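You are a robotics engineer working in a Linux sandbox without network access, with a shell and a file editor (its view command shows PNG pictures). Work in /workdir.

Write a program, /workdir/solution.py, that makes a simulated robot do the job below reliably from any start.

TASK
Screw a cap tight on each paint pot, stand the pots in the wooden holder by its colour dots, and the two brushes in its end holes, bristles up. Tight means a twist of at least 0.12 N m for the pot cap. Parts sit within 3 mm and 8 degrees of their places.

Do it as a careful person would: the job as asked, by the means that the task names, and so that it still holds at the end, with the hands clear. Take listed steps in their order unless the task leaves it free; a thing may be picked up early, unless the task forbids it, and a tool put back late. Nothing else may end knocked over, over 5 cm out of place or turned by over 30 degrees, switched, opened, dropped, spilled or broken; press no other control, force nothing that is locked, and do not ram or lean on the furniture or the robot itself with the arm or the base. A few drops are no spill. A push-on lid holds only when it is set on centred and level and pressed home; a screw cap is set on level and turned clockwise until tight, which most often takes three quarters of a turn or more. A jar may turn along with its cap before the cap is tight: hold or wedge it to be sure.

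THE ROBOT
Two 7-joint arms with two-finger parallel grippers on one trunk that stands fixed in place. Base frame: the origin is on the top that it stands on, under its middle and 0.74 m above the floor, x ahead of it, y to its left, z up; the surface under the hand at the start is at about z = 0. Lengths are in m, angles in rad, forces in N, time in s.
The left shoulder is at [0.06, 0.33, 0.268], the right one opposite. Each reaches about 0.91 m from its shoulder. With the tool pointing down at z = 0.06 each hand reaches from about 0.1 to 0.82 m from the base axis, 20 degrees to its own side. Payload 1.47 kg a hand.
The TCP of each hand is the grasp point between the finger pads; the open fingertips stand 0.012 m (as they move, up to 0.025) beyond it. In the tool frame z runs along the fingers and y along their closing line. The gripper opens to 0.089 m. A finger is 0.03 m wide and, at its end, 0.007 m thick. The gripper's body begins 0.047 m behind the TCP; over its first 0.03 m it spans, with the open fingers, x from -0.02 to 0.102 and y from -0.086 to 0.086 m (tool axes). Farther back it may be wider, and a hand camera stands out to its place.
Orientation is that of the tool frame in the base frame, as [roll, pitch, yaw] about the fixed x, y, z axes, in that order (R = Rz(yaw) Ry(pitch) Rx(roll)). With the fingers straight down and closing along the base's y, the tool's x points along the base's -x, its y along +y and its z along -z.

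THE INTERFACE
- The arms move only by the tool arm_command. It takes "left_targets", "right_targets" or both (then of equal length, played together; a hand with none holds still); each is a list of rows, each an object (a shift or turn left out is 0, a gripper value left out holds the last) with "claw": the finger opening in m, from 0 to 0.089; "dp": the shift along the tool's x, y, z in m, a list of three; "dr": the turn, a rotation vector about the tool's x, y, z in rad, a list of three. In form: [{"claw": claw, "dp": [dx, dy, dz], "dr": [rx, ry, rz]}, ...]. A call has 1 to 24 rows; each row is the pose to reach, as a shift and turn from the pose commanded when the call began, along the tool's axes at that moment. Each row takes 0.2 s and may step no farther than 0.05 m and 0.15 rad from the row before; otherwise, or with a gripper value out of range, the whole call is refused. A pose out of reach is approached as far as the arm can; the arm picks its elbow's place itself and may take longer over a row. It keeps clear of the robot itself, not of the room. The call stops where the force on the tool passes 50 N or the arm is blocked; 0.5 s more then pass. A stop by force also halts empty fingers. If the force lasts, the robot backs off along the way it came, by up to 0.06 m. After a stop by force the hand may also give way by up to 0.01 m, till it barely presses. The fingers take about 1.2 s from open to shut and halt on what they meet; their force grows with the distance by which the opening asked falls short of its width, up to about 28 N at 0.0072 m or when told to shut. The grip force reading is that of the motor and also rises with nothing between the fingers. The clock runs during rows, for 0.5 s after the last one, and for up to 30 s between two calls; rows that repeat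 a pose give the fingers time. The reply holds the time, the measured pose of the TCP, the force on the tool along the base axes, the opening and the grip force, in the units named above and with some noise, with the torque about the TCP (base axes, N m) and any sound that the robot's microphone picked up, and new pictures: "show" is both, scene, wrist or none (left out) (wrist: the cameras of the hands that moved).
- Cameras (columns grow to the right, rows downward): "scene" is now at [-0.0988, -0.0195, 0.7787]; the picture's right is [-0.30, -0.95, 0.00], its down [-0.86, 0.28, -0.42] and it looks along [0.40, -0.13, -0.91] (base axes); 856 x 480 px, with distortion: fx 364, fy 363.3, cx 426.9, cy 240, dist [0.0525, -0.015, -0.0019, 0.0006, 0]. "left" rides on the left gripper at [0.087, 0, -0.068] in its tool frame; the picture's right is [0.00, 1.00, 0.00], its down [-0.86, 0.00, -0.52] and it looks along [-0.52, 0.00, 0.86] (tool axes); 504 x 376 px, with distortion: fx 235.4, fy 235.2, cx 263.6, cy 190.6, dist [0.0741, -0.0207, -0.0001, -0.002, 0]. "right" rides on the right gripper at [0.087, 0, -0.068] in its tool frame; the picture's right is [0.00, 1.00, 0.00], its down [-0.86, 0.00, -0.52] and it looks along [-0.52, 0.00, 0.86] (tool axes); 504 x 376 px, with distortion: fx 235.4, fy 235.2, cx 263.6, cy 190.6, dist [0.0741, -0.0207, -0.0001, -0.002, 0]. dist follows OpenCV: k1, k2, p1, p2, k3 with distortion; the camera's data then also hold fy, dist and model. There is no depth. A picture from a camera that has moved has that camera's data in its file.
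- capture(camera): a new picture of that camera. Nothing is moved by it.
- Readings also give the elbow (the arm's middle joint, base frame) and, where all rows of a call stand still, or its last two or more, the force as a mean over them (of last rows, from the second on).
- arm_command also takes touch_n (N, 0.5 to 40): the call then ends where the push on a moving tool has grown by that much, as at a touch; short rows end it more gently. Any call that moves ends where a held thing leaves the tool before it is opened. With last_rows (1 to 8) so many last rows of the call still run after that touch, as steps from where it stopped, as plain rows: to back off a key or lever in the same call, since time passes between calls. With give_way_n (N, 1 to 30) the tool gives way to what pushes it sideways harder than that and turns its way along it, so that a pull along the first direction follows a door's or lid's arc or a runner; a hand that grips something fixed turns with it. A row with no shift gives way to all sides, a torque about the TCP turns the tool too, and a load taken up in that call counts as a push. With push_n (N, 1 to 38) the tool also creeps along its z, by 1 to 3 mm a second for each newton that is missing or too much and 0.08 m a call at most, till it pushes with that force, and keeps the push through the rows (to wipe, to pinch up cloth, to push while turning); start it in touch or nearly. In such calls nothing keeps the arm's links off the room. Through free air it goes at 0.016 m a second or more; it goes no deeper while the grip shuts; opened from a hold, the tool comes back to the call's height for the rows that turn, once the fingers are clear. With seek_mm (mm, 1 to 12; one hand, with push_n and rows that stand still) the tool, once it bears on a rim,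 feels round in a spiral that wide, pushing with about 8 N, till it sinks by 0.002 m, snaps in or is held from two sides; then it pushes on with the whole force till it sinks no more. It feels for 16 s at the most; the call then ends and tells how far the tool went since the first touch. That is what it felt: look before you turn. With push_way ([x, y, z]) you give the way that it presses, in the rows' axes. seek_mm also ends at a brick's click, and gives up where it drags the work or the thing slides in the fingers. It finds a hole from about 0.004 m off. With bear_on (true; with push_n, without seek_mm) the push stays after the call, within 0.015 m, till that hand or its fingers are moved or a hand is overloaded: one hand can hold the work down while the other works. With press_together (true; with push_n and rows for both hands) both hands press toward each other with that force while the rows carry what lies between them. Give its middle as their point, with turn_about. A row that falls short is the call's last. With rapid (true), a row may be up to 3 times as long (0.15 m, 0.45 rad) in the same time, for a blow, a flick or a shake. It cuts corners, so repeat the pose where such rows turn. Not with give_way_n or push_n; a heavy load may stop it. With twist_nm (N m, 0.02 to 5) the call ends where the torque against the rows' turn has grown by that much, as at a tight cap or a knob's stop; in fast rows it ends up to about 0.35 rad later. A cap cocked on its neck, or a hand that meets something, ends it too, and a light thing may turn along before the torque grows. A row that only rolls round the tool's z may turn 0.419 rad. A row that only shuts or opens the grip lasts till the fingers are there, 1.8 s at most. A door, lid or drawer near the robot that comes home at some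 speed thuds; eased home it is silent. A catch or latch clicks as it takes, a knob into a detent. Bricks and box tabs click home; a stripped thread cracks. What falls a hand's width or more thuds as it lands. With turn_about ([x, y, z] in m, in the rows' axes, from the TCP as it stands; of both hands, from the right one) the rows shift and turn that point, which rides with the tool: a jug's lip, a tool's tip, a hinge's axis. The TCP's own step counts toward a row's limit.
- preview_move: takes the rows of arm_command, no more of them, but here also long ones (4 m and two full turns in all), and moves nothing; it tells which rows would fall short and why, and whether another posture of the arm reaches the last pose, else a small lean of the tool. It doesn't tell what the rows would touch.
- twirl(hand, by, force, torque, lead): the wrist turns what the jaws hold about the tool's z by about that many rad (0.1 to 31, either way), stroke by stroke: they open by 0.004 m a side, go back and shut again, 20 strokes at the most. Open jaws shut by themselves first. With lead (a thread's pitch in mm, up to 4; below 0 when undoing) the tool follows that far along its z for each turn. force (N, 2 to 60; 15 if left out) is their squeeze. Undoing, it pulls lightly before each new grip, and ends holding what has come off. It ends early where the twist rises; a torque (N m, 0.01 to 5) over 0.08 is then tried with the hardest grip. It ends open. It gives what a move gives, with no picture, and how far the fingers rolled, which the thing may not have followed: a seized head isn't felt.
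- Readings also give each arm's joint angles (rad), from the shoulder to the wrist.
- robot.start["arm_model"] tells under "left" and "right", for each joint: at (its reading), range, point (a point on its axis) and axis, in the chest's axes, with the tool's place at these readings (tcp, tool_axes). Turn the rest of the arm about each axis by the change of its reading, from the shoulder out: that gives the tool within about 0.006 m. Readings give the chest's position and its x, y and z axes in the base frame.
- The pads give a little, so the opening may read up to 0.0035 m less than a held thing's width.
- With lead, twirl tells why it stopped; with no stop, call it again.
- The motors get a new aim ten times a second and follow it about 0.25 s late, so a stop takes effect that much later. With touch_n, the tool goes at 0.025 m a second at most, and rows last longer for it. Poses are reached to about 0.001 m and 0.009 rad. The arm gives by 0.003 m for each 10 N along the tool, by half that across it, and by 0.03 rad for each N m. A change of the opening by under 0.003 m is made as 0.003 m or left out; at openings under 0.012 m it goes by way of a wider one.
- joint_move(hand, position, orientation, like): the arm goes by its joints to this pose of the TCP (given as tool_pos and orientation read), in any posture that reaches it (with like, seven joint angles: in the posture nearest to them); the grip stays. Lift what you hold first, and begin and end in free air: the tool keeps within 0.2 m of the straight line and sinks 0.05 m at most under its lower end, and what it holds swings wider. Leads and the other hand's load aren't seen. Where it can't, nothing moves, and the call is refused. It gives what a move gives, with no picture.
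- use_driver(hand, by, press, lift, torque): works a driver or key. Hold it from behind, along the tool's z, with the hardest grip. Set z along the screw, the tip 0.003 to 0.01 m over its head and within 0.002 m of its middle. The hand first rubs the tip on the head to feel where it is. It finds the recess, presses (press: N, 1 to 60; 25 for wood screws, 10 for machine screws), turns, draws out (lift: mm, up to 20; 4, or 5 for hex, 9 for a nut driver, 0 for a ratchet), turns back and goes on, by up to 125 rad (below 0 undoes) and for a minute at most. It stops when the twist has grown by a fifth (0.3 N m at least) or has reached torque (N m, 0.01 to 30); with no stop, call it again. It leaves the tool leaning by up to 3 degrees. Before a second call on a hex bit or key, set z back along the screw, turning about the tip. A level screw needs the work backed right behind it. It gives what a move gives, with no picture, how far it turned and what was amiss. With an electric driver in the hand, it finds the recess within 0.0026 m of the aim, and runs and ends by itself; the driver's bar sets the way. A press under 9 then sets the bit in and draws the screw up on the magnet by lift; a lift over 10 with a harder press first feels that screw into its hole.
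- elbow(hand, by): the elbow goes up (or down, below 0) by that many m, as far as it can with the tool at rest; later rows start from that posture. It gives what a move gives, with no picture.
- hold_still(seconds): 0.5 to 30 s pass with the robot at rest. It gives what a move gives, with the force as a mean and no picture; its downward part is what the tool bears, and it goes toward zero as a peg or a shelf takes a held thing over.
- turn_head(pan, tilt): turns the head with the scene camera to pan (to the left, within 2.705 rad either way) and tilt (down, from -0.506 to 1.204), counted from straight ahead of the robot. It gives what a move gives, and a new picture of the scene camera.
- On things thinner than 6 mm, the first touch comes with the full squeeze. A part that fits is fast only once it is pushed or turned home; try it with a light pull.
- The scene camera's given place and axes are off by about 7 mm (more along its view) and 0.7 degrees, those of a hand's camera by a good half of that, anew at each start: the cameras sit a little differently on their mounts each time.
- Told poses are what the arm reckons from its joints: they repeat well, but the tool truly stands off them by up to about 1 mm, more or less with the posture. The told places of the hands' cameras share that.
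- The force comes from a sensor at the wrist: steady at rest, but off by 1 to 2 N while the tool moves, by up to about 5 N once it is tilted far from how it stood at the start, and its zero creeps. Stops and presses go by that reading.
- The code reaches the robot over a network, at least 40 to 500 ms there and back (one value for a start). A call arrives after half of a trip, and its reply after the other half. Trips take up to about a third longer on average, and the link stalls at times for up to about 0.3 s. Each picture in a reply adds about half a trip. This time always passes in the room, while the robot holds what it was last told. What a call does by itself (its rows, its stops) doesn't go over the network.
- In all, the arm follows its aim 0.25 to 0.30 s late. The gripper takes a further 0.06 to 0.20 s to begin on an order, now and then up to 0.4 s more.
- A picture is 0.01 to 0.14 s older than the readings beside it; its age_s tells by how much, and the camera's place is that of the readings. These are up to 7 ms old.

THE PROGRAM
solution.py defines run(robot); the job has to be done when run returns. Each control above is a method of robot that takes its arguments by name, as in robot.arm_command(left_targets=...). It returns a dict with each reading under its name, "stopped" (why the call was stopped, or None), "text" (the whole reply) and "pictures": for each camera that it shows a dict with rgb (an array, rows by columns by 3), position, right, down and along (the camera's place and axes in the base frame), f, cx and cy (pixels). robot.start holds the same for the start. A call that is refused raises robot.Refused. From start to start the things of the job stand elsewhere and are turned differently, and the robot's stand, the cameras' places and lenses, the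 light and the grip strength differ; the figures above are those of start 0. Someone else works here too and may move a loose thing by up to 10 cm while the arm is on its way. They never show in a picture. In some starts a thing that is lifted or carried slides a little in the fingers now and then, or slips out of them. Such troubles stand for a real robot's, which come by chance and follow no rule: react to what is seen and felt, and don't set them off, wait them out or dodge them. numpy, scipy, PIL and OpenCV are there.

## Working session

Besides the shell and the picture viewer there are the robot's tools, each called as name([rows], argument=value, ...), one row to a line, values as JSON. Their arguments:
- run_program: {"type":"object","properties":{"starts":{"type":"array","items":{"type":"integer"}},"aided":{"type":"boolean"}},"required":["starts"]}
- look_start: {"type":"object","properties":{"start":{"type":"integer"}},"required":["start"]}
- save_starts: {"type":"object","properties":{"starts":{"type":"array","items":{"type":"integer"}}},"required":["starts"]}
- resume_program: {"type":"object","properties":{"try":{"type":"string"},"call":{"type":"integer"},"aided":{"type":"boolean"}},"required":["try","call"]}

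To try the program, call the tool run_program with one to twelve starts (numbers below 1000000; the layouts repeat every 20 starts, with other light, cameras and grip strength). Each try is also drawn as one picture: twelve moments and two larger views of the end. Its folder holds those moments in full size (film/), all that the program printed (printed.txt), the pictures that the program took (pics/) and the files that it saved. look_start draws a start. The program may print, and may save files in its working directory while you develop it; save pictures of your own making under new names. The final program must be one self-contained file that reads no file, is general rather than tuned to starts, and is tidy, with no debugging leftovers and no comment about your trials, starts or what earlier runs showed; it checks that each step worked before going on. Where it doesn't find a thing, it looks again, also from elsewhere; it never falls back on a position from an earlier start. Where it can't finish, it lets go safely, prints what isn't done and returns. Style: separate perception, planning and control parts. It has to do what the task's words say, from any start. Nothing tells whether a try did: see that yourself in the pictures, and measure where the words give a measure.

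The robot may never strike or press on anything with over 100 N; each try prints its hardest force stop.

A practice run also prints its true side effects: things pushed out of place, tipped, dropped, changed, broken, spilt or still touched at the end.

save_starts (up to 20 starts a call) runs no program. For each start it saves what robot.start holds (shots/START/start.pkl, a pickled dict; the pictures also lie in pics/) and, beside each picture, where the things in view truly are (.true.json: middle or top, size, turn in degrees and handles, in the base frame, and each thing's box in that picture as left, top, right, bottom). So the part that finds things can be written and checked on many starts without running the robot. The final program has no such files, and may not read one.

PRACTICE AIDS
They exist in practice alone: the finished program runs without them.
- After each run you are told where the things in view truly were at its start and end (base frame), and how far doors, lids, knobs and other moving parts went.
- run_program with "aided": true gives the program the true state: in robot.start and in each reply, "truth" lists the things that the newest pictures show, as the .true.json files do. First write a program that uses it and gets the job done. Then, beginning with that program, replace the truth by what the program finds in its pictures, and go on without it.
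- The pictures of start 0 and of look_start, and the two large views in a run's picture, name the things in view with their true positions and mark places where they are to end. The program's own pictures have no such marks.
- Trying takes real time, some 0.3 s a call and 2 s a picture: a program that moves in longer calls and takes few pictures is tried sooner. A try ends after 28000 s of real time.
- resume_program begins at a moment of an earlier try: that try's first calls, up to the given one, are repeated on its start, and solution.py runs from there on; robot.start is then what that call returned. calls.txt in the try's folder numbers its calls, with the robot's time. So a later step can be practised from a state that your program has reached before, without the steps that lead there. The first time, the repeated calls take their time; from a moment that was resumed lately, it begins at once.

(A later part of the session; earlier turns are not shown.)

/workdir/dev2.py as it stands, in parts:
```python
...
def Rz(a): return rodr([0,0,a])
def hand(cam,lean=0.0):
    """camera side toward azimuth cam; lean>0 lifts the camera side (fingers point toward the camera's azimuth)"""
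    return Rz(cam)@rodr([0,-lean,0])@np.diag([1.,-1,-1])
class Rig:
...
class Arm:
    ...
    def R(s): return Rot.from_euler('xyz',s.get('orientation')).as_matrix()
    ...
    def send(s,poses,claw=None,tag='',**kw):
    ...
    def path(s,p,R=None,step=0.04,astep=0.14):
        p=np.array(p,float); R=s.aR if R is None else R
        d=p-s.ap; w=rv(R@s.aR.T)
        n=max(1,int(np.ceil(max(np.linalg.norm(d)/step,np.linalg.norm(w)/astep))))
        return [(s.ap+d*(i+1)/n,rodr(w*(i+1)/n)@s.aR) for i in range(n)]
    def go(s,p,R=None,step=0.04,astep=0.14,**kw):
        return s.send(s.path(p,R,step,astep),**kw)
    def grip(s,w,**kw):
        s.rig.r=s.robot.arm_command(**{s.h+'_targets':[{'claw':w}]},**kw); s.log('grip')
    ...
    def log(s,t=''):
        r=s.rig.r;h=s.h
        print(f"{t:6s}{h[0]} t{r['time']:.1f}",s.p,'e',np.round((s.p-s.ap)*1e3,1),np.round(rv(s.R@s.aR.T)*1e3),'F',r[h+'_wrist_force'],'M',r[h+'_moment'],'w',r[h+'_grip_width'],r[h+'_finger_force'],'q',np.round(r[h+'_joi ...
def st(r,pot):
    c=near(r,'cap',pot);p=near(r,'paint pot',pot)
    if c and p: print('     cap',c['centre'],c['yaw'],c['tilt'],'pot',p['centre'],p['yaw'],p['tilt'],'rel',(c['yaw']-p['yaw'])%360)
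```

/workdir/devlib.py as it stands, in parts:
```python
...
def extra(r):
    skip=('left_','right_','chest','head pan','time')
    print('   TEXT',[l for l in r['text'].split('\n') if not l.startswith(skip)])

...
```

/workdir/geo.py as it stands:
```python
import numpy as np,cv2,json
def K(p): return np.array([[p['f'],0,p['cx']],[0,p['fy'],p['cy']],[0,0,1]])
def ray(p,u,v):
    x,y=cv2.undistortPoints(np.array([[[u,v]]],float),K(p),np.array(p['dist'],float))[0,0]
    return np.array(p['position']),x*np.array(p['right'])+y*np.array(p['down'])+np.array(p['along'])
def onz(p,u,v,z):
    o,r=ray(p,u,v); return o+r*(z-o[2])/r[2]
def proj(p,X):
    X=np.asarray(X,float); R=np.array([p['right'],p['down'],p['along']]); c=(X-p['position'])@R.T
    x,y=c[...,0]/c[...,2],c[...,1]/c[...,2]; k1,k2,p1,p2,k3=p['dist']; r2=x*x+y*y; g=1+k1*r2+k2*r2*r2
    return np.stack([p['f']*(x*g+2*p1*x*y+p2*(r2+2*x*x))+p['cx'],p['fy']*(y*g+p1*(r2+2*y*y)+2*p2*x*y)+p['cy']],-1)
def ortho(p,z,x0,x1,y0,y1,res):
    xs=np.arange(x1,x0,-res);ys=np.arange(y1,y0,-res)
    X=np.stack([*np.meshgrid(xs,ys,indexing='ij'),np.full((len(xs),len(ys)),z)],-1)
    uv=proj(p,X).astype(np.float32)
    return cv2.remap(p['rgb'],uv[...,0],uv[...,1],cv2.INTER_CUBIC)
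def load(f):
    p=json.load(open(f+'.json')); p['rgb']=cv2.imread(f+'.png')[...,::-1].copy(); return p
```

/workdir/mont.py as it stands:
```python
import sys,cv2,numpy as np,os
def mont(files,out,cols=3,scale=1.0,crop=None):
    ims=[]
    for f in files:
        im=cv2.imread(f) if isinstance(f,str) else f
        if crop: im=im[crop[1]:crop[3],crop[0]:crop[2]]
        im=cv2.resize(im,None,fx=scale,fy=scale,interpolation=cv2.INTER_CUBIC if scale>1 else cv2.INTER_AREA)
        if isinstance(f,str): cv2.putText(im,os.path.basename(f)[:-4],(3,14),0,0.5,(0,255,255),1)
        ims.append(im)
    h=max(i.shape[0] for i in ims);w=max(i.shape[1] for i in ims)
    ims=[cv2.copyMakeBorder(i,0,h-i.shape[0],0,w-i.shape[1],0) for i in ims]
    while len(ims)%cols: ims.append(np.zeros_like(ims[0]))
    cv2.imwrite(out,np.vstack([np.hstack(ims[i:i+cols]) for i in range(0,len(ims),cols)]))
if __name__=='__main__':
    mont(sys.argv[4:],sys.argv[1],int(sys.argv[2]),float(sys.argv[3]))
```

```bash
cd /workdir; cat runs/008_start9/printed.txt | cut -c1-700 | head -45
```

```text
press r t19.3 [ 0.4599 -0.1088  0.073 ] e [0.9 0.2 3.8] [-0. -1. -2.] F [-2.0, -1.1, 7.8] M [-0.03, 0.1, 0.01] w 0.0345 23.7 q [ 0.59  0.21 -0.08  2.28  0.03  0.65 -1.08]
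turn  r t23.5 [ 0.4605 -0.1084  0.0719] e [1.5 0.6 3.9] [ 7. -6.  4.] F [-0.4, 0.4, 7.2] M [-0.05, -0.05, 0.02] w 0.0345 23.9 q [ 0.84  0.22 -0.34  2.29  0.12  0.65  1.34]
     cap [0.461, -0.108, 0.052] 66.0 0 pot [0.461, -0.108, 0.031] -94.0 0 rel 160.0
ease  r t25.1 [ 0.46   -0.1092  0.0718] e [ 1.  -0.2 -0.1] [ 3. -0.  2.] F [-0.4, 0.1, 0.2] M [0.0, -0.03, 0.0] w 0.0345 24.2 q [ 0.84  0.22 -0.34  2.28  0.12  0.65  1.34]
grip  r t26.2 [ 0.46   -0.1093  0.0717] e [ 1.  -0.3 -0.2] [ 3. -0.  2.] F [-0.2, 0.0, -0.1] M [0.0, -0.02, 0.0] w 0.0436 0.0 q [ 0.84  0.22 -0.34  2.28  0.12  0.65  1.34]
back  r t28.2 [ 0.4599 -0.11    0.0719] e [ 0.9 -1.   0. ] [ 0. -0.  1.] F [0.1, 0.3, -0.1] M [-0.05, 0.01, 0.0] w 0.0436 0.0 q [ 0.56  0.21 -0.06  2.29  0.02  0.65 -1.08]
grip  r t29.4 [ 0.4597 -0.1098  0.072 ] e [ 0.7 -0.8  0.1] [ 0. -0.  0.] F [0.0, 0.1, 0.1] M [-0.01, 0.03, 0.0] w 0.0341 23.8 q [ 0.56  0.2  -0.06  2.29  0.02  0.65 -1.08]
press r t30.2 [ 0.4607 -0.1093  0.072 ] e [ 1.7 -0.3  4.1] [ 0. -2.  0.] F [-1.5, -0.8, 7.4] M [-0.08, 0.16, 0.01] w 0.0341 23.8 q [ 0.56  0.21 -0.06  2.28  0.02  0.65 -1.08]
turn  r t34.4 [ 0.462  -0.1081  0.0709] e [3.  0.9 4.2] [ 4. -4.  1.] F [-0.4, -0.8, 8.6] M [-0.09, 0.01, 0.01] w 0.0341 23.9 q [ 0.89  0.23 -0.39  2.28  0.15  0.65  1.32]
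     cap [0.463, -0.108, 0.051] -78.0 0 pot [0.463, -0.108, 0.031] -101.0 0 rel 23.0
ease  r t35.2 [ 0.4603 -0.1088  0.071 ] e [1.3 0.2 0.1] [4. 1. 1.] F [0.2, 0.0, 1.5] M [0.04, -0.06, 0.01] w 0.0341 24.4 q [ 0.89  0.23 -0.39  2.28  0.15  0.65  1.32]
grip  r t36.4 [ 0.4594 -0.1096  0.0709] e [ 0.4 -0.6  0. ] [3. 3. 1.] F [0.0, 0.0, -0.1] M [0.0, 0.01, 0.0] w 0.0439 0.1 q [ 0.89  0.22 -0.39  2.28  0.14  0.65  1.32]
back  r t38.4 [ 0.4594 -0.1093  0.0705] e [ 0.4 -0.3 -0.4] [ 2. -0.  5.] F [0.1, 0.0, 0.0] M [-0.01, 0.03, 0.0] w 0.0439 0.1 q [ 0.55  0.21 -0.04  2.29  0.02  0.65 -1.08]
grip  r t39.5 [ 0.4595 -0.1095  0.0706] e [ 0.5 -0.5 -0.3] [ 2. -0.  5.] F [-0.4, 0.0, 0.0] M [-0.01, -0.03, 0.0] w 0.0345 23.3 q [ 0.55  0.21 -0.04  2.29  0.02  0.65 -1.08]
press r t40.3 [ 0.4607 -0.1087  0.0706] e [1.7 0.3 3.7] [ 2. -0.  5.] F [-2.1, -1.0, 7.5] M [-0.09, 0.09, 0.0] w 0.0345 24.3 q [ 0.54  0.21 -0.04  2.28  0.02  0.65 -1.08]
turn  r t44.5 [ 0.4613 -0.1091  0.0692] e [ 2.3 -0.1  3.5] [ 1. -6.  0.] F [-0.1, -1.0, 6.4] M [-0.09, 0.01, 0.02] w 0.0345 24.1 q [ 0.89  0.23 -0.39  2.28  0.14  0.64  1.33]
     cap [0.461, -0.109, 0.05] 139.0 0 pot [0.461, -0.109, 0.031] -106.0 0 rel 245.0
ease  r t45.3 [ 0.4601 -0.1091  0.0693] e [ 1.1 -0.1  0.1] [ 1. -3.  0.] F [0.5, 0.1, 2.6] M [-0.07, -0.06, 0.01] w 0.0345 24.3 q [ 0.89  0.23 -0.38  2.28  0.14  0.65  1.33]
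grip  r t46.5 [ 0.4595 -0.1092  0.0685] e [ 0.5 -0.2 -0.7] [ 1. -3.  0.] F [-0.2, 0.2, -0.2] M [-0.03, -0.02, 0.0] w 0.0436 0.1 q [ 0.89  0.23 -0.38  2.29  0.14  0.64  1.33]
back  r t48.5 [ 0.4595 -0.1093  0.0689] e [ 0.5 -0.3 -0.3] [ 2. -2.  3.] F [-0.1, -0.1, 0.1] M [0.02, -0.01, -0.01] w 0.0436 0.1 q [ 0.59  0.21 -0.09  2.29  0.04  0.64 -1.1 ]
grip  r t49.9 [ 0.4595 -0.1094  0.0689] e [ 0.5 -0.4 -0.3] [ 3. -1.  2.] F [-0.3, 0.0, 0.2] M [0.0, -0.02, 0.0] w 0.0341 24.6 q [ 0.59  0.21 -0.09  2.29  0.04  0.64 -1.09]
press r t50.6 [ 0.4605 -0.1088  0.0688] e [1.5 0.2 3.6] [ 3. -2.  2.] F [-1.9, -1.0, 7.7] M [-0.05, 0.11, 0.0] w 0.0341 23.4 q [ 0.59  0.22 -0.09  2.28  0.04  0.64 -1.09]
turn  r t54.9 [ 0.462  -0.1085  0.0681] e [3.  0.5 4.1] [ 3. -9.  1.] F [0.4, 0.1, 6.8] M [-0.09, -0.02, 0.03] w 0.0341 23.9 q [ 0.93  0.24 -0.42  2.28  0.16  0.64  1.31]
     cap [0.463, -0.109, 0.049] -5.0 1 pot [0.463, -0.109, 0.031] -150.0 1 rel 145.0
ease  r t55.7 [ 0.4597 -0.1092  0.0682] e [ 0.7 -0.2  0.1] [ 1. -1. -3.] F [-0.2, 0.2, 0.3] M [-0.02, -0.03, -0.01] w 0.0341 23.9 q [ 0.93  0.23 -0.42  2.29  0.16  0.65  1.32]
grip  r t56.7 [ 0.4596 -0.1093  0.0681] e [ 0.6 -0.3  0. ] [ 1. -1. -3.] F [-0.2, 0.1, -0.2] M [-0.02, -0.02, -0.01] w 0.0439 0.1 q [ 0.93  0.24 -0.42  2.29  0.16  0.65  1.32]
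back  r t58.7 [ 0.4593 -0.1096  0.0678] e [ 0.3 -0.6 -0.3] [-2. -4.  7.] F [-0.2, 0.1, -0.1] M [-0.02, -0.03, 0.0] w 0.0439 0.1 q [ 0.56  0.21 -0.06  2.29  0.02  0.64 -1.09]
grip  r t60.1 [ 0.46   -0.1091  0.068 ] e [ 1.  -0.1 -0.1] [ 0. -4.  3.] F [-0.2, 0.3, 0.0] M [-0.05, -0.02, -0.01] w 0.0341 23.6 q [ 0.56  0.22 -0.06  2.29  0.02  0.64 -1.08]
small l t61.6 [0.3307 0.3297 0.3003] e [-0.5  0.  -0.1] [0. 0. 0.] F [-0.1, 0.1, 0.0] M [-0.02, 0.0, 0.0] w 0.0888 0.1 q [ 0.51 -0.79 -0.35  2.44 -0.25  1.46 -2.86]
small l t62.4 [0.3307 0.3297 0.3004] e [-1.  0.  0.] [0. 0. 0.] F [0.0, 0.1, 0.0] M [-0.02, 0.0, 0.0] w 0.0888 0.0 q [ 0.51 -0.79 -0.35  2.44 -0.25  1.46 -2.86]
small l t63.2 [0.3319 0.3295 0.3003] e [-0.3 -0.2 -0.1] [0. 0. 0.] F [-0.1, 0.2, 0.1] M [-0.03, -0.01, 0.0] w 0.0888 0.0 q [ 0.51 -0.78 -0.35  2.44 -0.25  1.46 -2.86]
small l t64.0 [0.3318 0.3295 0.3003] e [-0.9 -0.2 -0.1] [0. 0. 0.] F [-0.1, 0.2, 0.1] M [-0.03, -0.02, 0.01] w 0.0888 0.2 q [ 0.51 -0.78 -0.35  2.44 -0.25  1.46 -2.86]
small l t64.8 [0.3318 0.3295 0.3003] e [-0.4 -0.2 -0.1] [0. 0. 0.] F [-0.1, 0.2, 0.2] M [-0.04, -0.01, 0.01] w 0.0888 0.0 q [ 0.51 -0.78 -0.35  2.44 -0.25  1.46 -2.86]
small l t65.5 [0.3307 0.3297 0.3003] e [-1.   0.  -0.1] [0. 0. 0.] F [0.0, 0.1, 0.1] M [-0.02, 0.0, 0.0] w 0.0888 0.2 q [ 0.51 -0.79 -0.35  2.44 -0.25  1.46 -2.86]
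small l t66.3 [0.3307 0.3297 0.3003] e [-0.5  0.  -0.1] [0. 0. 0.] F [-0.1, 0.2, 0.0] M [-0.03, -0.01, 0.0] w 0.0888 0.1 q [ 0.51 -0.79 -0.35  2.44 -0.25  1.46 -2.86]
small l t67.1 [0.3296 0.3296 0.3002] e [-1.1 -0.1 -0.2] [0. 0. 0.] F [0.0, 0.3, 0.0] M [-0.04, 0.0, 0.0] w 0.0888 0.0 q [ 0.51 -0.79 -0.35  2.44 -0.25  1.46 -2.86]
small l t67.9 [0.3319 0.3298 0.3   ] e [-0.8  0.1 -0.4] [0. 0. 0.] F [0.0, 0.1, -0.1] M [-0.01, 0.0, 0.0] w 0.0888 0.1 q [ 0.51 -0.78 -0.35  2.44 -0.25  1.46 -2.86]
small l t68.7 [0.3302 0.3297 0.3001] e [-0.5  0.  -0.3] [0. 0. 0.] F [0.0, 0.3, 0.0] M [-0.05, 0.0, 0.0] w 0.0888 0.1 q [ 0.51 -0.79 -0.35  2.44 -0.25  1.46 -2.86]
{'stopped': None, 'text': 'left hand would fall short: row 3 (row 3: joint 2, 7 at its end (1 is at the shoulder); short by 0.001 m and 1.798 rad; another posture of the arm reaches the last pose)', 'left hand would fall short': 'row 3 (row 3: joint 2, 7 at its end (1 is at the shoulder); short by 0.001 m and 1.798 rad; another posture of the arm reaches the last pose)', 'truth': [{'name': 'paint pot', 'centre': [0.46, -0.11, 0.031], 'size': [0.032, 0.032, 0.044], 'yaw': -150.0, 'tilt': 0, 'foot_top_z': [0.009, 0.053]}, {'name': 'paint pot', 'centre': [0.481, 0.125, 0.031], 'size': [0.032, 0.032, 0.044], 'yaw': -33.0, 'tilt': 0, 'foot_top_z': [0.009, 0.053]}, {'name': 'paint pot', 'centre': 
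jmove l t73.3 [0.2699 0.0798 0.1997] e [-0.1 -0.2 -0.3] [-2. -2.  4.] F [0.5, -0.2, -0.2] M [-0.01, -0.01, -0.08] w 0.0888 0.1 q [ 0.21 -0.44 -0.1   3.03  1.56  1.32  0.56]
   TEXT []
      l t74.3 [0.2694 0.0499 0.1347] e [-0.6 -0.1 -0.3] [-4. -2. -0.] F [0.3, 0.0, -0.4] M [-0.04, -0.01, -0.05] w 0.0601 0.1 q [ 0.3  -0.04 -0.04  2.94  1.78  1.34  0.24]
```

```bash
cd /workdir && tail -3 runs/008_start9/calls.txt; cat > solution.py <<'E'
import sys; sys.path.insert(0,'/workdir')
from dev2 import *
def run(robot):
    g=Rig(robot); R=g.right; L=g.left; pot=np.array([0.459,-0.109])
    R0=hand(np.pi/2); R.aR=R0; R.ap=np.array([*pot,0.068])
    Rs=hand(np.pi/2,-np.radians(80)); L.aR=Rs; L.ap=np.array([0.27,0.05,0.135])
    R.grip(0.044); R.go([*pot,0.063]); R.grip(0.0)
    V=np.array([0.27,-0.05]); 
    zb=0.135-0.012   # pot bottom
    zc=zb+0.063-0.009
    R.go([*pot,zc],tag='lift',show='wrist')
    R.go([*V,zc],hand(0.6),tag='carry',show='both'); st(g.r,V)
    L.go([V[0],V[1]+0.012,0.135+0.002],step=0.02,tag='in',show='wrist')
    L.grip(0.0,show='both'); R.log('R'); st(g.r,V)
    for i in range(10):
        R.send([(R.ap,Rz(-0.05*(j+1))@R.aR) for j in range(2)],tag='tw',show='wrist'); print('    L',g.r['left_moment'],g.r['left_wrist_force']); st(g.r,V); 
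        if 'sound' in g.r['text']: extra(g.r)
E
```

```text
47 68.7 s preview_move
48 73.3 s joint_move
49 74.3 s arm_command
```

resume_program(try="008_start9", call=49, aided=true)

```text
start 9: the program ran to its end; ended at 94 s after 17 calls; force stops 0; side effects: pot yellow is still touched; pot pink cap is still touched; picture: runs/009_start9/film.png
truly, at the start (base frame, m): paint pot middle [0.459, -0.109, 0.031], turned -90.0 degrees; paint pot middle [0.481, 0.125, 0.031], turned -33.0 degrees; paint pot middle [0.459, -0.231, 0.031], turned 114.0 degrees; paint pot middle [0.459, -0.041, 0.031], turned -80.0 degrees; paint pot middle [0.459, -0.177, 0.031], turned -103.0 degrees; paint pot middle [0.459, 0.028, 0.031], turned -74.0 degrees; chubby brush middle [0.358, 0.16, 0.025], turned -90.0 degrees; chubby brush middle [0.358, -0.31, 0.025], turned -90.0 degrees; pot cap middle [0.24, 0.132, 0.016], turned 44.0 degrees; pot cap middle [0.287, 0.045, 0.016], turned 170.0 degrees; pot cap middle [0.216, -0.001, 0.016], turned 160.0 degrees; pot cap middle [0.257, -0.109, 0.016], turned -150.0 degrees; pot cap middle [0.265, -0.177, 0.016], turned -110.0 degrees; pot cap middle [0.221, -0.243, 0.016], turned -152.0 degrees; paints leaflet middle [0.621, -0.075, 0.142], turned -90.0 degrees; paint holder middle [0.357, -0.075, 0.021], turned -90.0 degrees
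truly, at the end (base frame, m): paint pot middle [0.27, -0.05, 0.146], turned 126.0 degrees; paint pot middle [0.481, 0.125, 0.031], turned -33.0 degrees; paint pot middle [0.459, -0.231, 0.031], turned 114.0 degrees; paint pot middle [0.459, -0.177, 0.031], turned -103.0 degrees; paint pot middle [0.459, 0.028, 0.031], turned -74.0 degrees; chubby brush middle [0.358, 0.16, 0.025], turned -90.0 degrees; chubby brush middle [0.358, -0.31, 0.025], turned -90.0 degrees; pot cap middle [0.24, 0.132, 0.016], turned 44.0 degrees; pot cap middle [0.287, 0.045, 0.016], turned 170.0 degrees; pot cap middle [0.216, -0.001, 0.016], turned 160.0 degrees; pot cap middle [0.27, -0.05, 0.164], turned -115.0 degrees; pot cap middle [0.265, -0.177, 0.016], turned -110.0 degrees; pot cap middle [0.221, -0.243, 0.016], turned -152.0 degrees; paint holder middle [0.357, -0.075, 0.021], turned -90.0 degrees; paints project board middle [0.462, -0.075, 0.013], turned -90.0 degrees; paints leaflet middle [0.621, -0.075, 0.142], turned -90.0 degrees
.1, 1.4, -0.2]
     cap [0.27, -0.051, 0.163] -72.0 0 pot [0.27, -0.051, 0.145] 154.0 0 rel 134.0
tw    r t87.1 [ 0.2703 -0.0512  0.1768] e [ 0.3 -1.2 -0.2] [-1.  2. 12.] F [0.6, -1.0, -0.3] M [-0.02, 0.0, 0.25] w 0.0341 23.7 q [ 0.66 -0.35  0.25  2.54  0.11  0.95  0.52]
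    L [-0.05, -0.07, -0.33] [-0.4, 1.1, -0.2]
     cap [0.27, -0.051, 0.163] -77.0 0 pot [0.27, -0.051, 0.145] 154.0 0 rel 129.0
tw    r t88.1 [ 0.2705 -0.0511  0.1768] e [ 0.5 -1.1 -0.2] [-1.  2. 11.] F [0.0, -1.4, 0.2] M [-0.01, 0.09, 0.37] w 0.0341 23.5 q [ 0.65 -0.36  0.27  2.54  0.11  0.95  0.62]
    L [-0.08, -0.06, -0.44] [0.7, 1.3, -0.4]
     cap [0.27, -0.051, 0.163] -83.0 0 pot [0.27, -0.051, 0.145] 153.0 0 rel 124.0
tw    r t89.1 [ 0.2701 -0.0511  0.1768] e [ 0.1 -1.1 -0.2] [ 0.  0. 12.] F [0.2, -1.9, 0.5] M [0.0, 0.14, 0.45] w 0.0341 23.5 q [ 0.63 -0.36  0.28  2.54  0.12  0.95  0.71]
    L [-0.12, -0.14, -0.52] [0.3, 1.9, -0.3]
     cap [0.27, -0.051, 0.163] -89.0 0 pot [0.27, -0.051, 0.145] 153.0 0 rel 118.0
tw    r t90.1 [ 0.2704 -0.0508  0.1769] e [ 0.4 -0.8 -0.1] [ 2.  0. 14.] F [-0.4, -1.9, 0.3] M [-0.01, 0.03, 0.47] w 0.0341 24.1 q [ 0.65 -0.36  0.26  2.54  0.11  0.95  0.82]
    L [-0.13, -0.03, -0.51] [0.6, 1.9, -0.4]
     cap [0.27, -0.051, 0.163] -94.0 0 pot [0.27, -0.05, 0.145] 148.0 0 rel 118.0
tw    r t91.2 [ 0.2705 -0.0506  0.177 ] e [ 0.5 -0.6  0. ] [ 1.  3. 25.] F [-2.3, -0.1, 0.2] M [-0.07, 0.06, 0.73] w 0.0341 23.6 q [ 0.64 -0.36  0.28  2.54  0.12  0.95  0.9 ]
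    L [-0.01, 0.01, -0.76] [2.4, 0.4, -0.3]
     cap [0.27, -0.05, 0.163] -99.0 1 pot [0.27, -0.05, 0.145] 143.0 1 rel 118.0
tw    r t92.2 [ 0.2708 -0.0501  0.1773] e [ 0.8 -0.1  0.3] [ 7.  1. 10.] F [-2.8, 0.1, 1.4] M [0.1, 0.08, 0.34] w 0.0341 24.0 q [ 0.62 -0.36  0.3   2.54  0.13  0.95  1.01]
    L [-0.2, 0.01, -0.37] [3.2, 0.5, -0.4]
     cap [0.27, -0.05, 0.163] -105.0 1 pot [0.27, -0.05, 0.145] 137.0 1 rel 118.0
tw    r t93.2 [ 0.2706 -0.0506  0.1776] e [ 0.6 -0.6  0.6] [ 5.  4. 17.] F [-2.6, -0.4, 2.1] M [0.04, 0.06, 0.49] w 0.0341 24.1 q [ 0.6  -0.36  0.31  2.54  0.14  0.95  1.09]
    L [-0.11, 0.02, -0.52] [2.9, 0.7, -0.4]
     cap [0.27, -0.05, 0.164] -110.0 0 pot [0.27, -0.05, 0.146] 131.0 0 rel 119.0
tw    r t94.2 [ 0.2704 -0.05    0.1776] e [0.4 0.  0.6] [ 5. -2. 18.] F [-2.4, 0.2, 2.5] M [0.08, 0.04, 0.45] w 0.0341 24.1 q [ 0.58 -0.36  0.33  2.54  0.14  0.95  1.19]
    L [-0.01, 0.04, -0.49] [2.5, -0.3, -0.1]
     cap [0.27, -0.05, 0.164] -115.0 0 pot [0.27, -0.049, 0.146] 127.0 0 rel 118.0
```

```bash
cd /workdir; cat runs/009_start9/printed.txt | cut -c1-230 | head -45
```

```text
grip  r t75.6 [ 0.46   -0.1094  0.068 ] e [ 1.  -0.4  0. ] [ 0. -4.  3.] F [-0.5, 0.4, -0.1] M [-0.06, -0.08, 0.0] w 0.0445 0.0 q [ 0.56  0.22 -0.06  2.29  0.02  0.64 -1.08]
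      r t76.3 [ 0.4606 -0.1097  0.0626] e [ 1.6 -0.7 -0.4] [ 0. -4.  2.] F [-0.5, 0.3, 0.0] M [-0.04, -0.07, -0.01] w 0.0445 0.1 q [ 0.62  0.23 -0.12  2.29  0.04  0.62 -1.1 ]
grip  r t77.7 [ 0.4597 -0.1093  0.0628] e [ 0.7 -0.3 -0.2] [ 0. -4.  2.] F [0.0, 0.6, 0.6] M [-0.08, -0.04, 0.0] w 0.0341 24.1 q [ 0.62  0.23 -0.12  2.29  0.04  0.62 -1.1 ]
lift  r t78.9 [ 0.4591 -0.1101  0.177 ] e [ 0.1 -1.1  0. ] [-2. -4.  2.] F [-0.1, 0.1, -0.7] M [-0.01, -0.02, 0.0] w 0.0341 23.8 q [ 0.61  0.01 -0.11  2.18 -0.    0.95 -1.07]
carry r t80.9 [ 0.2701 -0.0508  0.1763] e [ 0.1 -0.8 -0.7] [-1. -1.  2.] F [0.0, 0.0, -0.6] M [0.02, 0.0, -0.01] w 0.0341 23.6 q [ 0.71 -0.35  0.21  2.54  0.09  0.95  0.26]
     cap [0.27, -0.051, 0.162] -61.0 0 pot [0.27, -0.051, 0.144] 154.0 0 rel 145.0
in    l t82.6 [ 0.27   -0.0386  0.1375] e [ 0.  -0.6  0.5] [-2. -1.  1.] F [0.5, 0.0, -0.2] M [-0.02, 0.0, -0.08] w 0.0601 0.0 q [0.48 0.04 0.15 2.81 2.13 1.23 0.24]
grip  l t84.0 [ 0.2698 -0.0379  0.1365] e [-0.2  0.1 -0.5] [ 0. -2. -0.] F [0.3, 0.8, -0.2] M [-0.02, -0.08, -0.06] w 0.0316 24.3 q [0.48 0.04 0.15 2.81 2.13 1.23 0.24]
R     r t84.0 [ 0.2706 -0.0506  0.1767] e [ 0.6 -0.6 -0.3] [-1.  1.  4.] F [0.2, -0.6, 0.8] M [-0.03, 0.06, -0.03] w 0.0341 24.2 q [ 0.71 -0.35  0.21  2.54  0.09  0.95  0.25]
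     cap [0.27, -0.051, 0.163] -61.0 0 pot [0.27, -0.051, 0.145] 154.0 0 rel 145.0
tw    r t85.1 [ 0.2705 -0.0511  0.1768] e [ 0.5 -1.1 -0.2] [-2.  2.  3.] F [0.8, -0.9, 0.3] M [0.02, 0.03, 0.11] w 0.0341 23.6 q [ 0.69 -0.35  0.22  2.54  0.09  0.95  0.34]
    L [-0.04, -0.04, -0.2] [-0.2, 0.6, -0.3]
     cap [0.27, -0.051, 0.163] -66.0 0 pot [0.27, -0.051, 0.145] 154.0 0 rel 140.0
tw    r t86.1 [ 0.2706 -0.0507  0.1767] e [ 0.6 -0.7 -0.3] [-2.  4.  2.] F [0.5, -1.4, 0.4] M [-0.05, 0.02, 0.17] w 0.0341 24.2 q [ 0.68 -0.35  0.24  2.54  0.1   0.95  0.44]
    L [-0.03, -0.06, -0.25] [-0.1, 1.4, -0.2]
     cap [0.27, -0.051, 0.163] -72.0 0 pot [0.27, -0.051, 0.145] 154.0 0 rel 134.0
tw    r t87.1 [ 0.2703 -0.0512  0.1768] e [ 0.3 -1.2 -0.2] [-1.  2. 12.] F [0.6, -1.0, -0.3] M [-0.02, 0.0, 0.25] w 0.0341 23.7 q [ 0.66 -0.35  0.25  2.54  0.11  0.95  0.52]
    L [-0.05, -0.07, -0.33] [-0.4, 1.1, -0.2]
     cap [0.27, -0.051, 0.163] -77.0 0 pot [0.27, -0.051, 0.145] 154.0 0 rel 129.0
tw    r t88.1 [ 0.2705 -0.0511  0.1768] e [ 0.5 -1.1 -0.2] [-1.  2. 11.] F [0.0, -1.4, 0.2] M [-0.01, 0.09, 0.37] w 0.0341 23.5 q [ 0.65 -0.36  0.27  2.54  0.11  0.95  0.62]
    L [-0.08, -0.06, -0.44] [0.7, 1.3, -0.4]
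     cap [0.27, -0.051, 0.163] -83.0 0 pot [0.27, -0.051, 0.145] 153.0 0 rel 124.0
tw    r t89.1 [ 0.2701 -0.0511  0.1768] e [ 0.1 -1.1 -0.2] [ 0.  0. 12.] F [0.2, -1.9, 0.5] M [0.0, 0.14, 0.45] w 0.0341 23.5 q [ 0.63 -0.36  0.28  2.54  0.12  0.95  0.71]
    L [-0.12, -0.14, -0.52] [0.3, 1.9, -0.3]
     cap [0.27, -0.051, 0.163] -89.0 0 pot [0.27, -0.051, 0.145] 153.0 0 rel 118.0
tw    r t90.1 [ 0.2704 -0.0508  0.1769] e [ 0.4 -0.8 -0.1] [ 2.  0. 14.] F [-0.4, -1.9, 0.3] M [-0.01, 0.03, 0.47] w 0.0341 24.1 q [ 0.65 -0.36  0.26  2.54  0.11  0.95  0.82]
    L [-0.13, -0.03, -0.51] [0.6, 1.9, -0.4]
     cap [0.27, -0.051, 0.163] -94.0 0 pot [0.27, -0.05, 0.145] 148.0 0 rel 118.0
tw    r t91.2 [ 0.2705 -0.0506  0.177 ] e [ 0.5 -0.6  0. ] [ 1.  3. 25.] F [-2.3, -0.1, 0.2] M [-0.07, 0.06, 0.73] w 0.0341 23.6 q [ 0.64 -0.36  0.28  2.54  0.12  0.95  0.9 ]
    L [-0.01, 0.01, -0.76] [2.4, 0.4, -0.3]
     cap [0.27, -0.05, 0.163] -99.0 1 pot [0.27, -0.05, 0.145] 143.0 1 rel 118.0
tw    r t92.2 [ 0.2708 -0.0501  0.1773] e [ 0.8 -0.1  0.3] [ 7.  1. 10.] F [-2.8, 0.1, 1.4] M [0.1, 0.08, 0.34] w 0.0341 24.0 q [ 0.62 -0.36  0.3   2.54  0.13  0.95  1.01]
    L [-0.2, 0.01, -0.37] [3.2, 0.5, -0.4]
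     cap [0.27, -0.05, 0.163] -105.0 1 pot [0.27, -0.05, 0.145] 137.0 1 rel 118.0
tw    r t93.2 [ 0.2706 -0.0506  0.1776] e [ 0.6 -0.6  0.6] [ 5.  4. 17.] F [-2.6, -0.4, 2.1] M [0.04, 0.06, 0.49] w 0.0341 24.1 q [ 0.6  -0.36  0.31  2.54  0.14  0.95  1.09]
    L [-0.11, 0.02, -0.52] [2.9, 0.7, -0.4]
     cap [0.27, -0.05, 0.164] -110.0 0 pot [0.27, -0.05, 0.146] 131.0 0 rel 119.0
tw    r t94.2 [ 0.2704 -0.05    0.1776] e [0.4 0.  0.6] [ 5. -2. 18.] F [-2.4, 0.2, 2.5] M [0.08, 0.04, 0.45] w 0.0341 24.1 q [ 0.58 -0.36  0.33  2.54  0.14  0.95  1.19]
    L [-0.01, 0.04, -0.49] [2.5, -0.3, -0.1]
     cap [0.27, -0.05, 0.164] -115.0 0 pot [0.27, -0.049, 0.146] 127.0 0 rel 118.0
```

```bash
cd /workdir && ls runs/009_start9/pics/*.png | xargs -n1 basename | tr '\n' ' '; P=runs/009_start9/pics; Q=runs/005_start9/pics; ls $Q/*.png | xargs -n1 basename | tr '\n' ' '; python3 -c "
from mont import mont
import glob,cv2
f=sorted(glob.glob('runs/009_start9/pics/*.png'))
sc=[x for x in f if 'scene' in x][-1]; l=[x for x in f if 'left' in x][-1]; r=[x for x in f if 'right' in x]
q=sorted(glob.glob('runs/005_start9/pics/*right.png'))
mont([cv2.imread(sc)[40:416,180:684],l,r[1],r[-1]]+q[-8:],'view/m.png',4)"
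```

```text
063_left.png 063_scene.png 067_right.png 068_right.png 068_scene.png 069_left.png 070_left.png 070_scene.png 071_right.png 072_right.png 073_right.png 074_right.png 075_right.png 077_right.png 078_right.png 079_right.png 080_right.png 081_right.png 000_left.png 000_right.png 000_scene.png 002_right.png 004_right.png 005_right.png 006_right.png 007_right.png 009_right.png 011_right.png 012_right.png 013_right.png 014_right.png 018_right.png 
```

View /workdir/view/m.png

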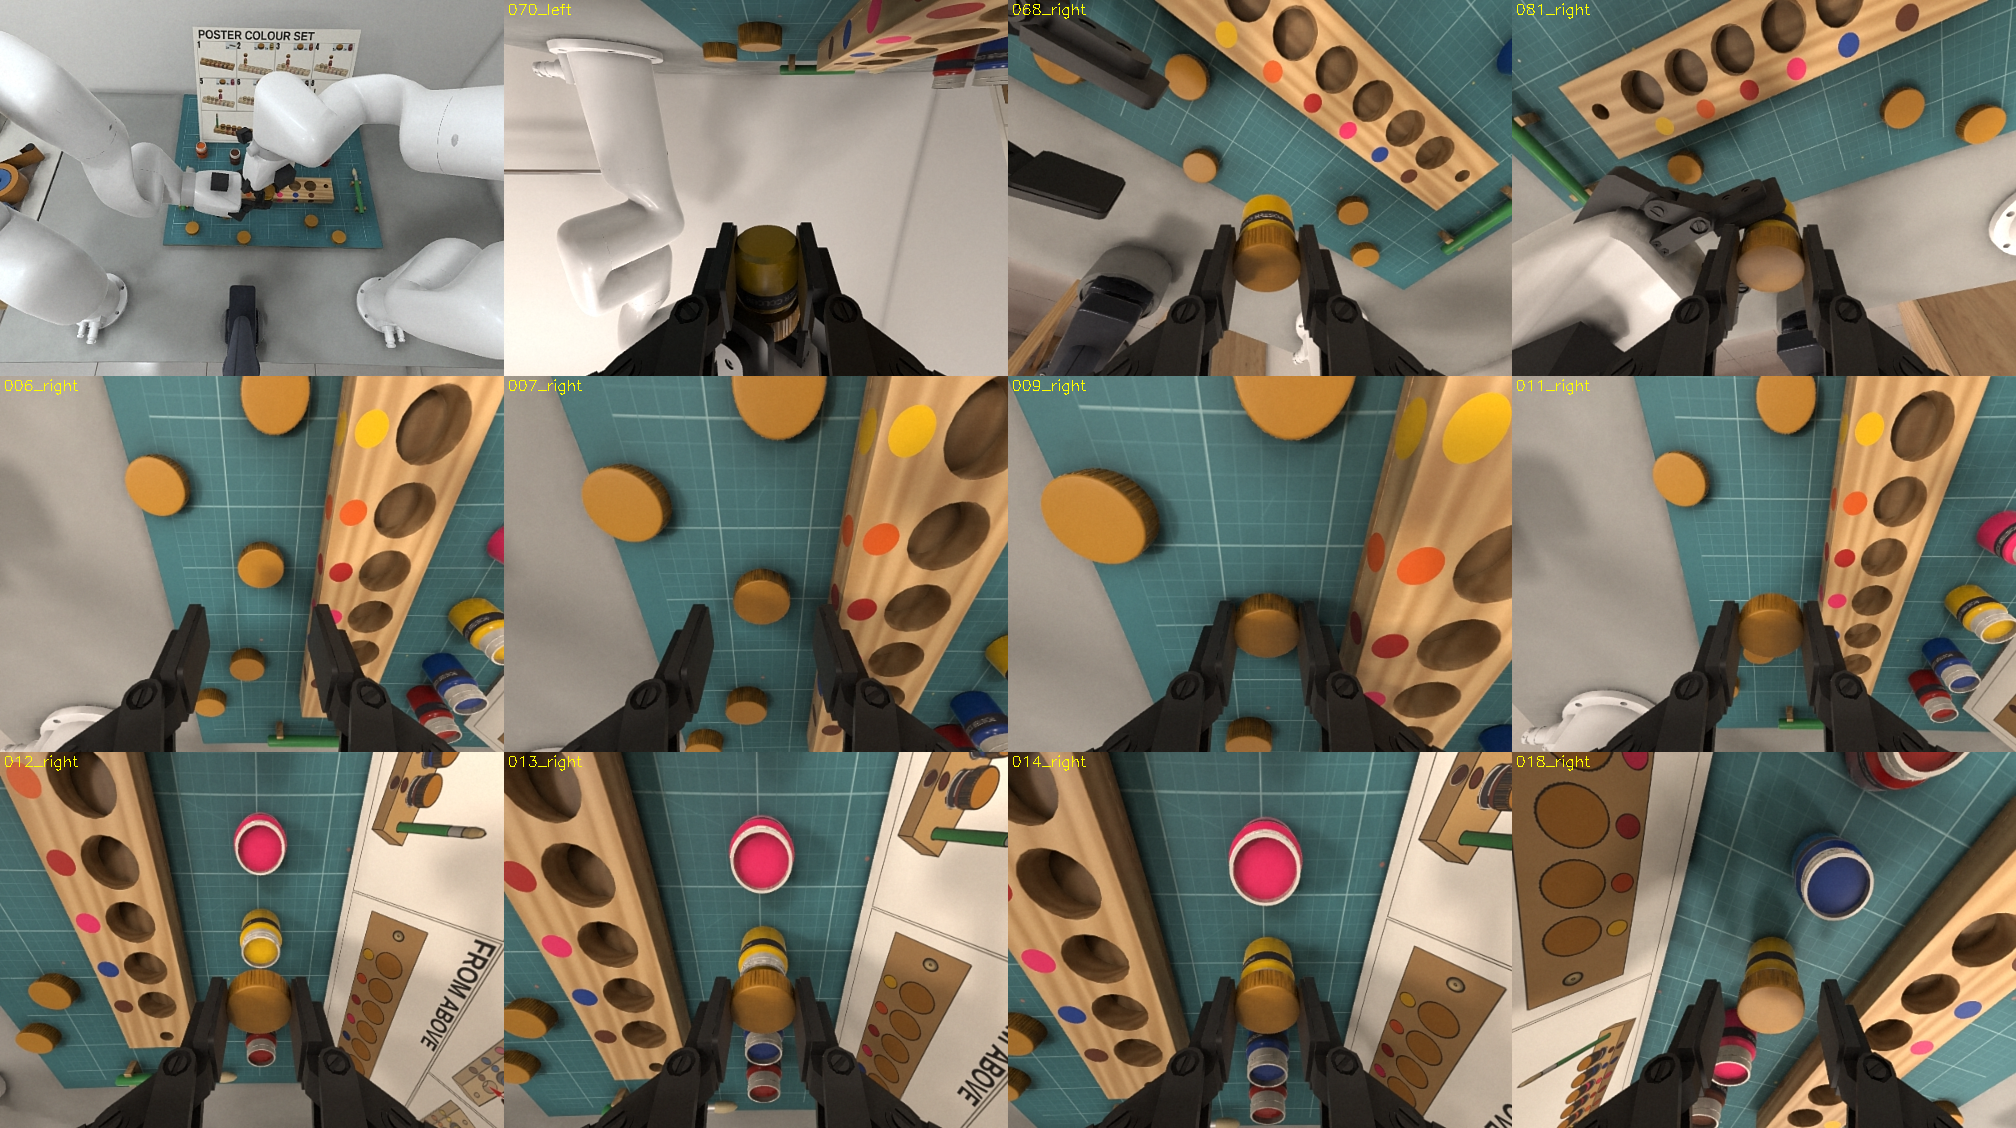

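```bash
cd /workdir && cat > t_col.py <<'E'
from geo import *
import pickle
from mont import mont
np.set_printoptions(precision=2,suppress=True,linewidth=200)
ims=[]
for s in range(20):
    d=pickle.load(open(f'shots/{s}/start.pkl','rb'))
    for c in ['scene','left','right']:
        p=d['pictures'][c]; rgb=p['rgb'].astype(float)
        hsv=cv2.cvtColor(p['rgb'],cv2.COLOR_RGB2HSV_FULL).astype(float)
        h=hsv[...,0]*360/256; sat=hsv[...,1]/255
        mat=(h>160)&(h<215)&(sat>0.3)
        grey=(sat<0.25)&(hsv[...,2]>90)
        m=np.median(rgb[mat],0); g=np.median(rgb[grey],0)
        hp=cv2.GaussianBlur(rgb[...,1],(0,0),1.5)-rgb[...,1]
        if s<12: print(s,c,'f',p['f'],p['dist'][:2],'mat',m,m/m[1],'grey',g,g/g[1],'rel',m/g/(m/g)[1],'noise',np.round(np.median(abs(hp[grey]))*1.5,1))
    ims.append(d['pictures']['left' if s%2 else 'right']['rgb'][:200,:,::-1])
mont(ims,'view/m.png',4)
E
python3 t_col.py
```

```text
0 scene f 364.0 [ 0.05 -0.01] mat [50. 82. 85.] [0.61 1.   1.04] grey [158. 155. 150.] [1.02 1.   0.97] rel [0.6  1.   1.07] noise 1.0
0 left f 235.4 [ 0.07 -0.02] mat [58. 91. 93.] [0.64 1.   1.02] grey [170. 167. 158.] [1.02 1.   0.95] rel [0.63 1.   1.08] noise 1.4
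0 right f 235.4 [ 0.07 -0.02] mat [48. 75. 76.] [0.64 1.   1.01] grey [153. 149. 141.] [1.03 1.   0.95] rel [0.62 1.   1.07] noise 1.2
1 scene f 392.0 [ 0.05 -0.01] mat [ 61.  99. 103.] [0.62 1.   1.04] grey [173. 169. 163.] [1.02 1.   0.96] rel [0.6  1.   1.08] noise 1.0
1 left f 235.4 [ 0.07 -0.02] mat [60. 93. 93.] [0.65 1.   1.  ] grey [171. 164. 151.] [1.04 1.   0.92] rel [0.62 1.   1.09] noise 1.5
1 right f 235.4 [ 0.07 -0.02] mat [61. 92. 92.] [0.66 1.   1.  ] grey [153. 146. 136.] [1.05 1.   0.93] rel [0.63 1.   1.07] noise 1.0
2 scene f 314.3 [ 0.05 -0.01] mat [59. 88. 85.] [0.67 1.   0.97] grey [187. 168. 152.] [1.11 1.   0.9 ] rel [0.6  1.   1.07] noise 1.9
2 left f 235.4 [ 0.07 -0.02] mat [ 69. 102.  98.] [0.68 1.   0.96] grey [183. 165. 147.] [1.11 1.   0.89] rel [0.61 1.   1.08] noise 1.1
2 right f 235.4 [ 0.07 -0.02] mat [56. 84. 81.] [0.67 1.   0.96] grey [145. 132. 118.] [1.1  1.   0.89] rel [0.61 1.   1.08] noise 2.9
3 scene f 327.7 [ 0.05 -0.01] mat [55. 88. 87.] [0.62 1.   0.99] grey [162. 156. 144.] [1.04 1.   0.92] rel [0.6  1.   1.07] noise 1.5
3 left f 235.4 [ 0.07 -0.02] mat [57. 89. 88.] [0.64 1.   0.99] grey [147. 140. 129.] [1.05 1.   0.92] rel [0.61 1.   1.07] noise 1.1
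3 right f 235.4 [ 0.07 -0.02] mat [46. 71. 71.] [0.65 1.   1.  ] grey [126. 118. 108.] [1.07 1.   0.92] rel [0.61 1.   1.09] noise 1.8
4 scene f 311.8 [ 0.05 -0.01] mat [51. 88. 97.] [0.58 1.   1.1 ] grey [161. 165. 166.] [0.98 1.   1.01] rel [0.59 1.   1.1 ] noise 1.6
4 left f 235.4 [ 0.07 -0.02] mat [56. 90. 96.] [0.62 1.   1.07] grey [155. 152. 149.] [1.02 1.   0.98] rel [0.61 1.   1.09] noise 2.6
4 right f 235.4 [ 0.07 -0.02] mat [47. 74. 79.] [0.64 1.   1.07] grey [134. 130. 127.] [1.03 1.   0.98] rel [0.62 1.   1.09] noise 1.0
5 scene f 363.8 [ 0.05 -0.01] mat [62. 93. 91.] [0.67 1.   0.98] grey [188. 169. 154.] [1.11 1.   0.91] rel [0.6  1.   1.07] noise 1.8
5 left f 235.4 [ 0.07 -0.02] mat [57. 85. 84.] [0.67 1.   0.99] grey [161. 144. 133.] [1.12 1.   0.92] rel [0.6  1.   1.07] noise 1.1
5 right f 235.4 [ 0.07 -0.02] mat [48. 75. 75.] [0.64 1.   1.  ] grey [129. 122. 111.] [1.06 1.   0.91] rel [0.61 1.   1.1 ] noise 2.6
6 scene f 283.5 [ 0.05 -0.01] mat [ 60.  98. 101.] [0.61 1.   1.03] grey [184. 183. 174.] [1.01 1.   0.95] rel [0.61 1.   1.08] noise 0.9
6 left f 235.4 [ 0.07 -0.02] mat [ 61. 106. 114.] [0.58 1.   1.08] grey [159. 171. 171.] [0.93 1.   1.  ] rel [0.62 1.   1.08] noise 2.7
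6 right f 235.4 [ 0.07 -0.02] mat [50. 74. 70.] [0.68 1.   0.95] grey [133. 119. 105.] [1.12 1.   0.88] rel [0.6  1.   1.07] noise 1.6
7 scene f 288.9 [ 0.05 -0.01] mat [58. 89. 91.] [0.65 1.   1.02] grey [186. 173. 164.] [1.08 1.   0.95] rel [0.61 1.   1.08] noise 1.5
7 left f 235.4 [ 0.07 -0.02] mat [55. 88. 91.] [0.62 1.   1.03] grey [156. 156. 149.] [1.   1.   0.96] rel [0.62 1.   1.08] noise 0.9
7 right f 235.4 [ 0.07 -0.02] mat [52. 82. 83.] [0.63 1.   1.01] grey [142. 138. 129.] [1.03 1.   0.93] rel [0.62 1.   1.08] noise 1.8
8 scene f 301.4 [ 0.05 -0.01] mat [57. 88. 84.] [0.65 1.   0.95] grey [169. 158. 140.] [1.07 1.   0.89] rel [0.61 1.   1.08] noise 1.1
8 left f 235.4 [ 0.07 -0.02] mat [ 65. 100.  96.] [0.65 1.   0.96] grey [177. 166. 148.] [1.07 1.   0.89] rel [0.61 1.   1.08] noise 0.9
8 right f 235.4 [ 0.07 -0.02] mat [50. 78. 72.] [0.64 1.   0.92] grey [129. 119. 102.] [1.08 1.   0.86] rel [0.59 1.   1.08] noise 2.9
9 scene f 318.5 [ 0.05 -0.01] mat [53. 89. 94.] [0.6  1.   1.06] grey [170. 170. 167.] [1.   1.   0.98] rel [0.6  1.   1.08] noise 1.8
9 left f 235.4 [ 0.07 -0.02] mat [ 65. 100. 103.] [0.65 1.   1.03] grey [167. 159. 150.] [1.05 1.   0.94] rel [0.62 1.   1.09] noise 1.3
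9 right f 235.4 [ 0.07 -0.02] mat [62. 95. 94.] [0.65 1.   0.99] grey [143. 134. 123.] [1.07 1.   0.92] rel [0.61 1.   1.08] noise 1.6
10 scene f 358.7 [ 0.05 -0.01] mat [59. 90. 85.] [0.66 1.   0.94] grey [166. 153. 135.] [1.08 1.   0.88] rel [0.6  1.   1.07] noise 1.6
10 left f 235.4 [ 0.07 -0.02] mat [59. 92. 88.] [0.64 1.   0.96] grey [156. 149. 133.] [1.05 1.   0.89] rel [0.61 1.   1.07] noise 1.9
10 right f 235.4 [ 0.07 -0.02] mat [61. 89. 81.] [0.69 1.   0.91] grey [145. 132. 111.] [1.1  1.   0.84] rel [0.62 1.   1.08] noise 1.0
11 scene f 355.4 [ 0.05 -0.01] mat [57. 88. 84.] [0.65 1.   0.95] grey [171. 158. 140.] [1.08 1.   0.89] rel [0.6  1.   1.08] noise 1.7
11 left f 235.4 [ 0.07 -0.02] mat [57. 85. 81.] [0.67 1.   0.95] grey [162. 148. 131.] [1.09 1.   0.89] rel [0.61 1.   1.08] noise 1.1
11 right f 235.4 [ 0.07 -0.02] mat [ 61.  99. 101.] [0.62 1.   1.02] grey [139. 142. 132.] [0.98 1.   0.93] rel [0.63 1.   1.1 ] noise 2.9
```

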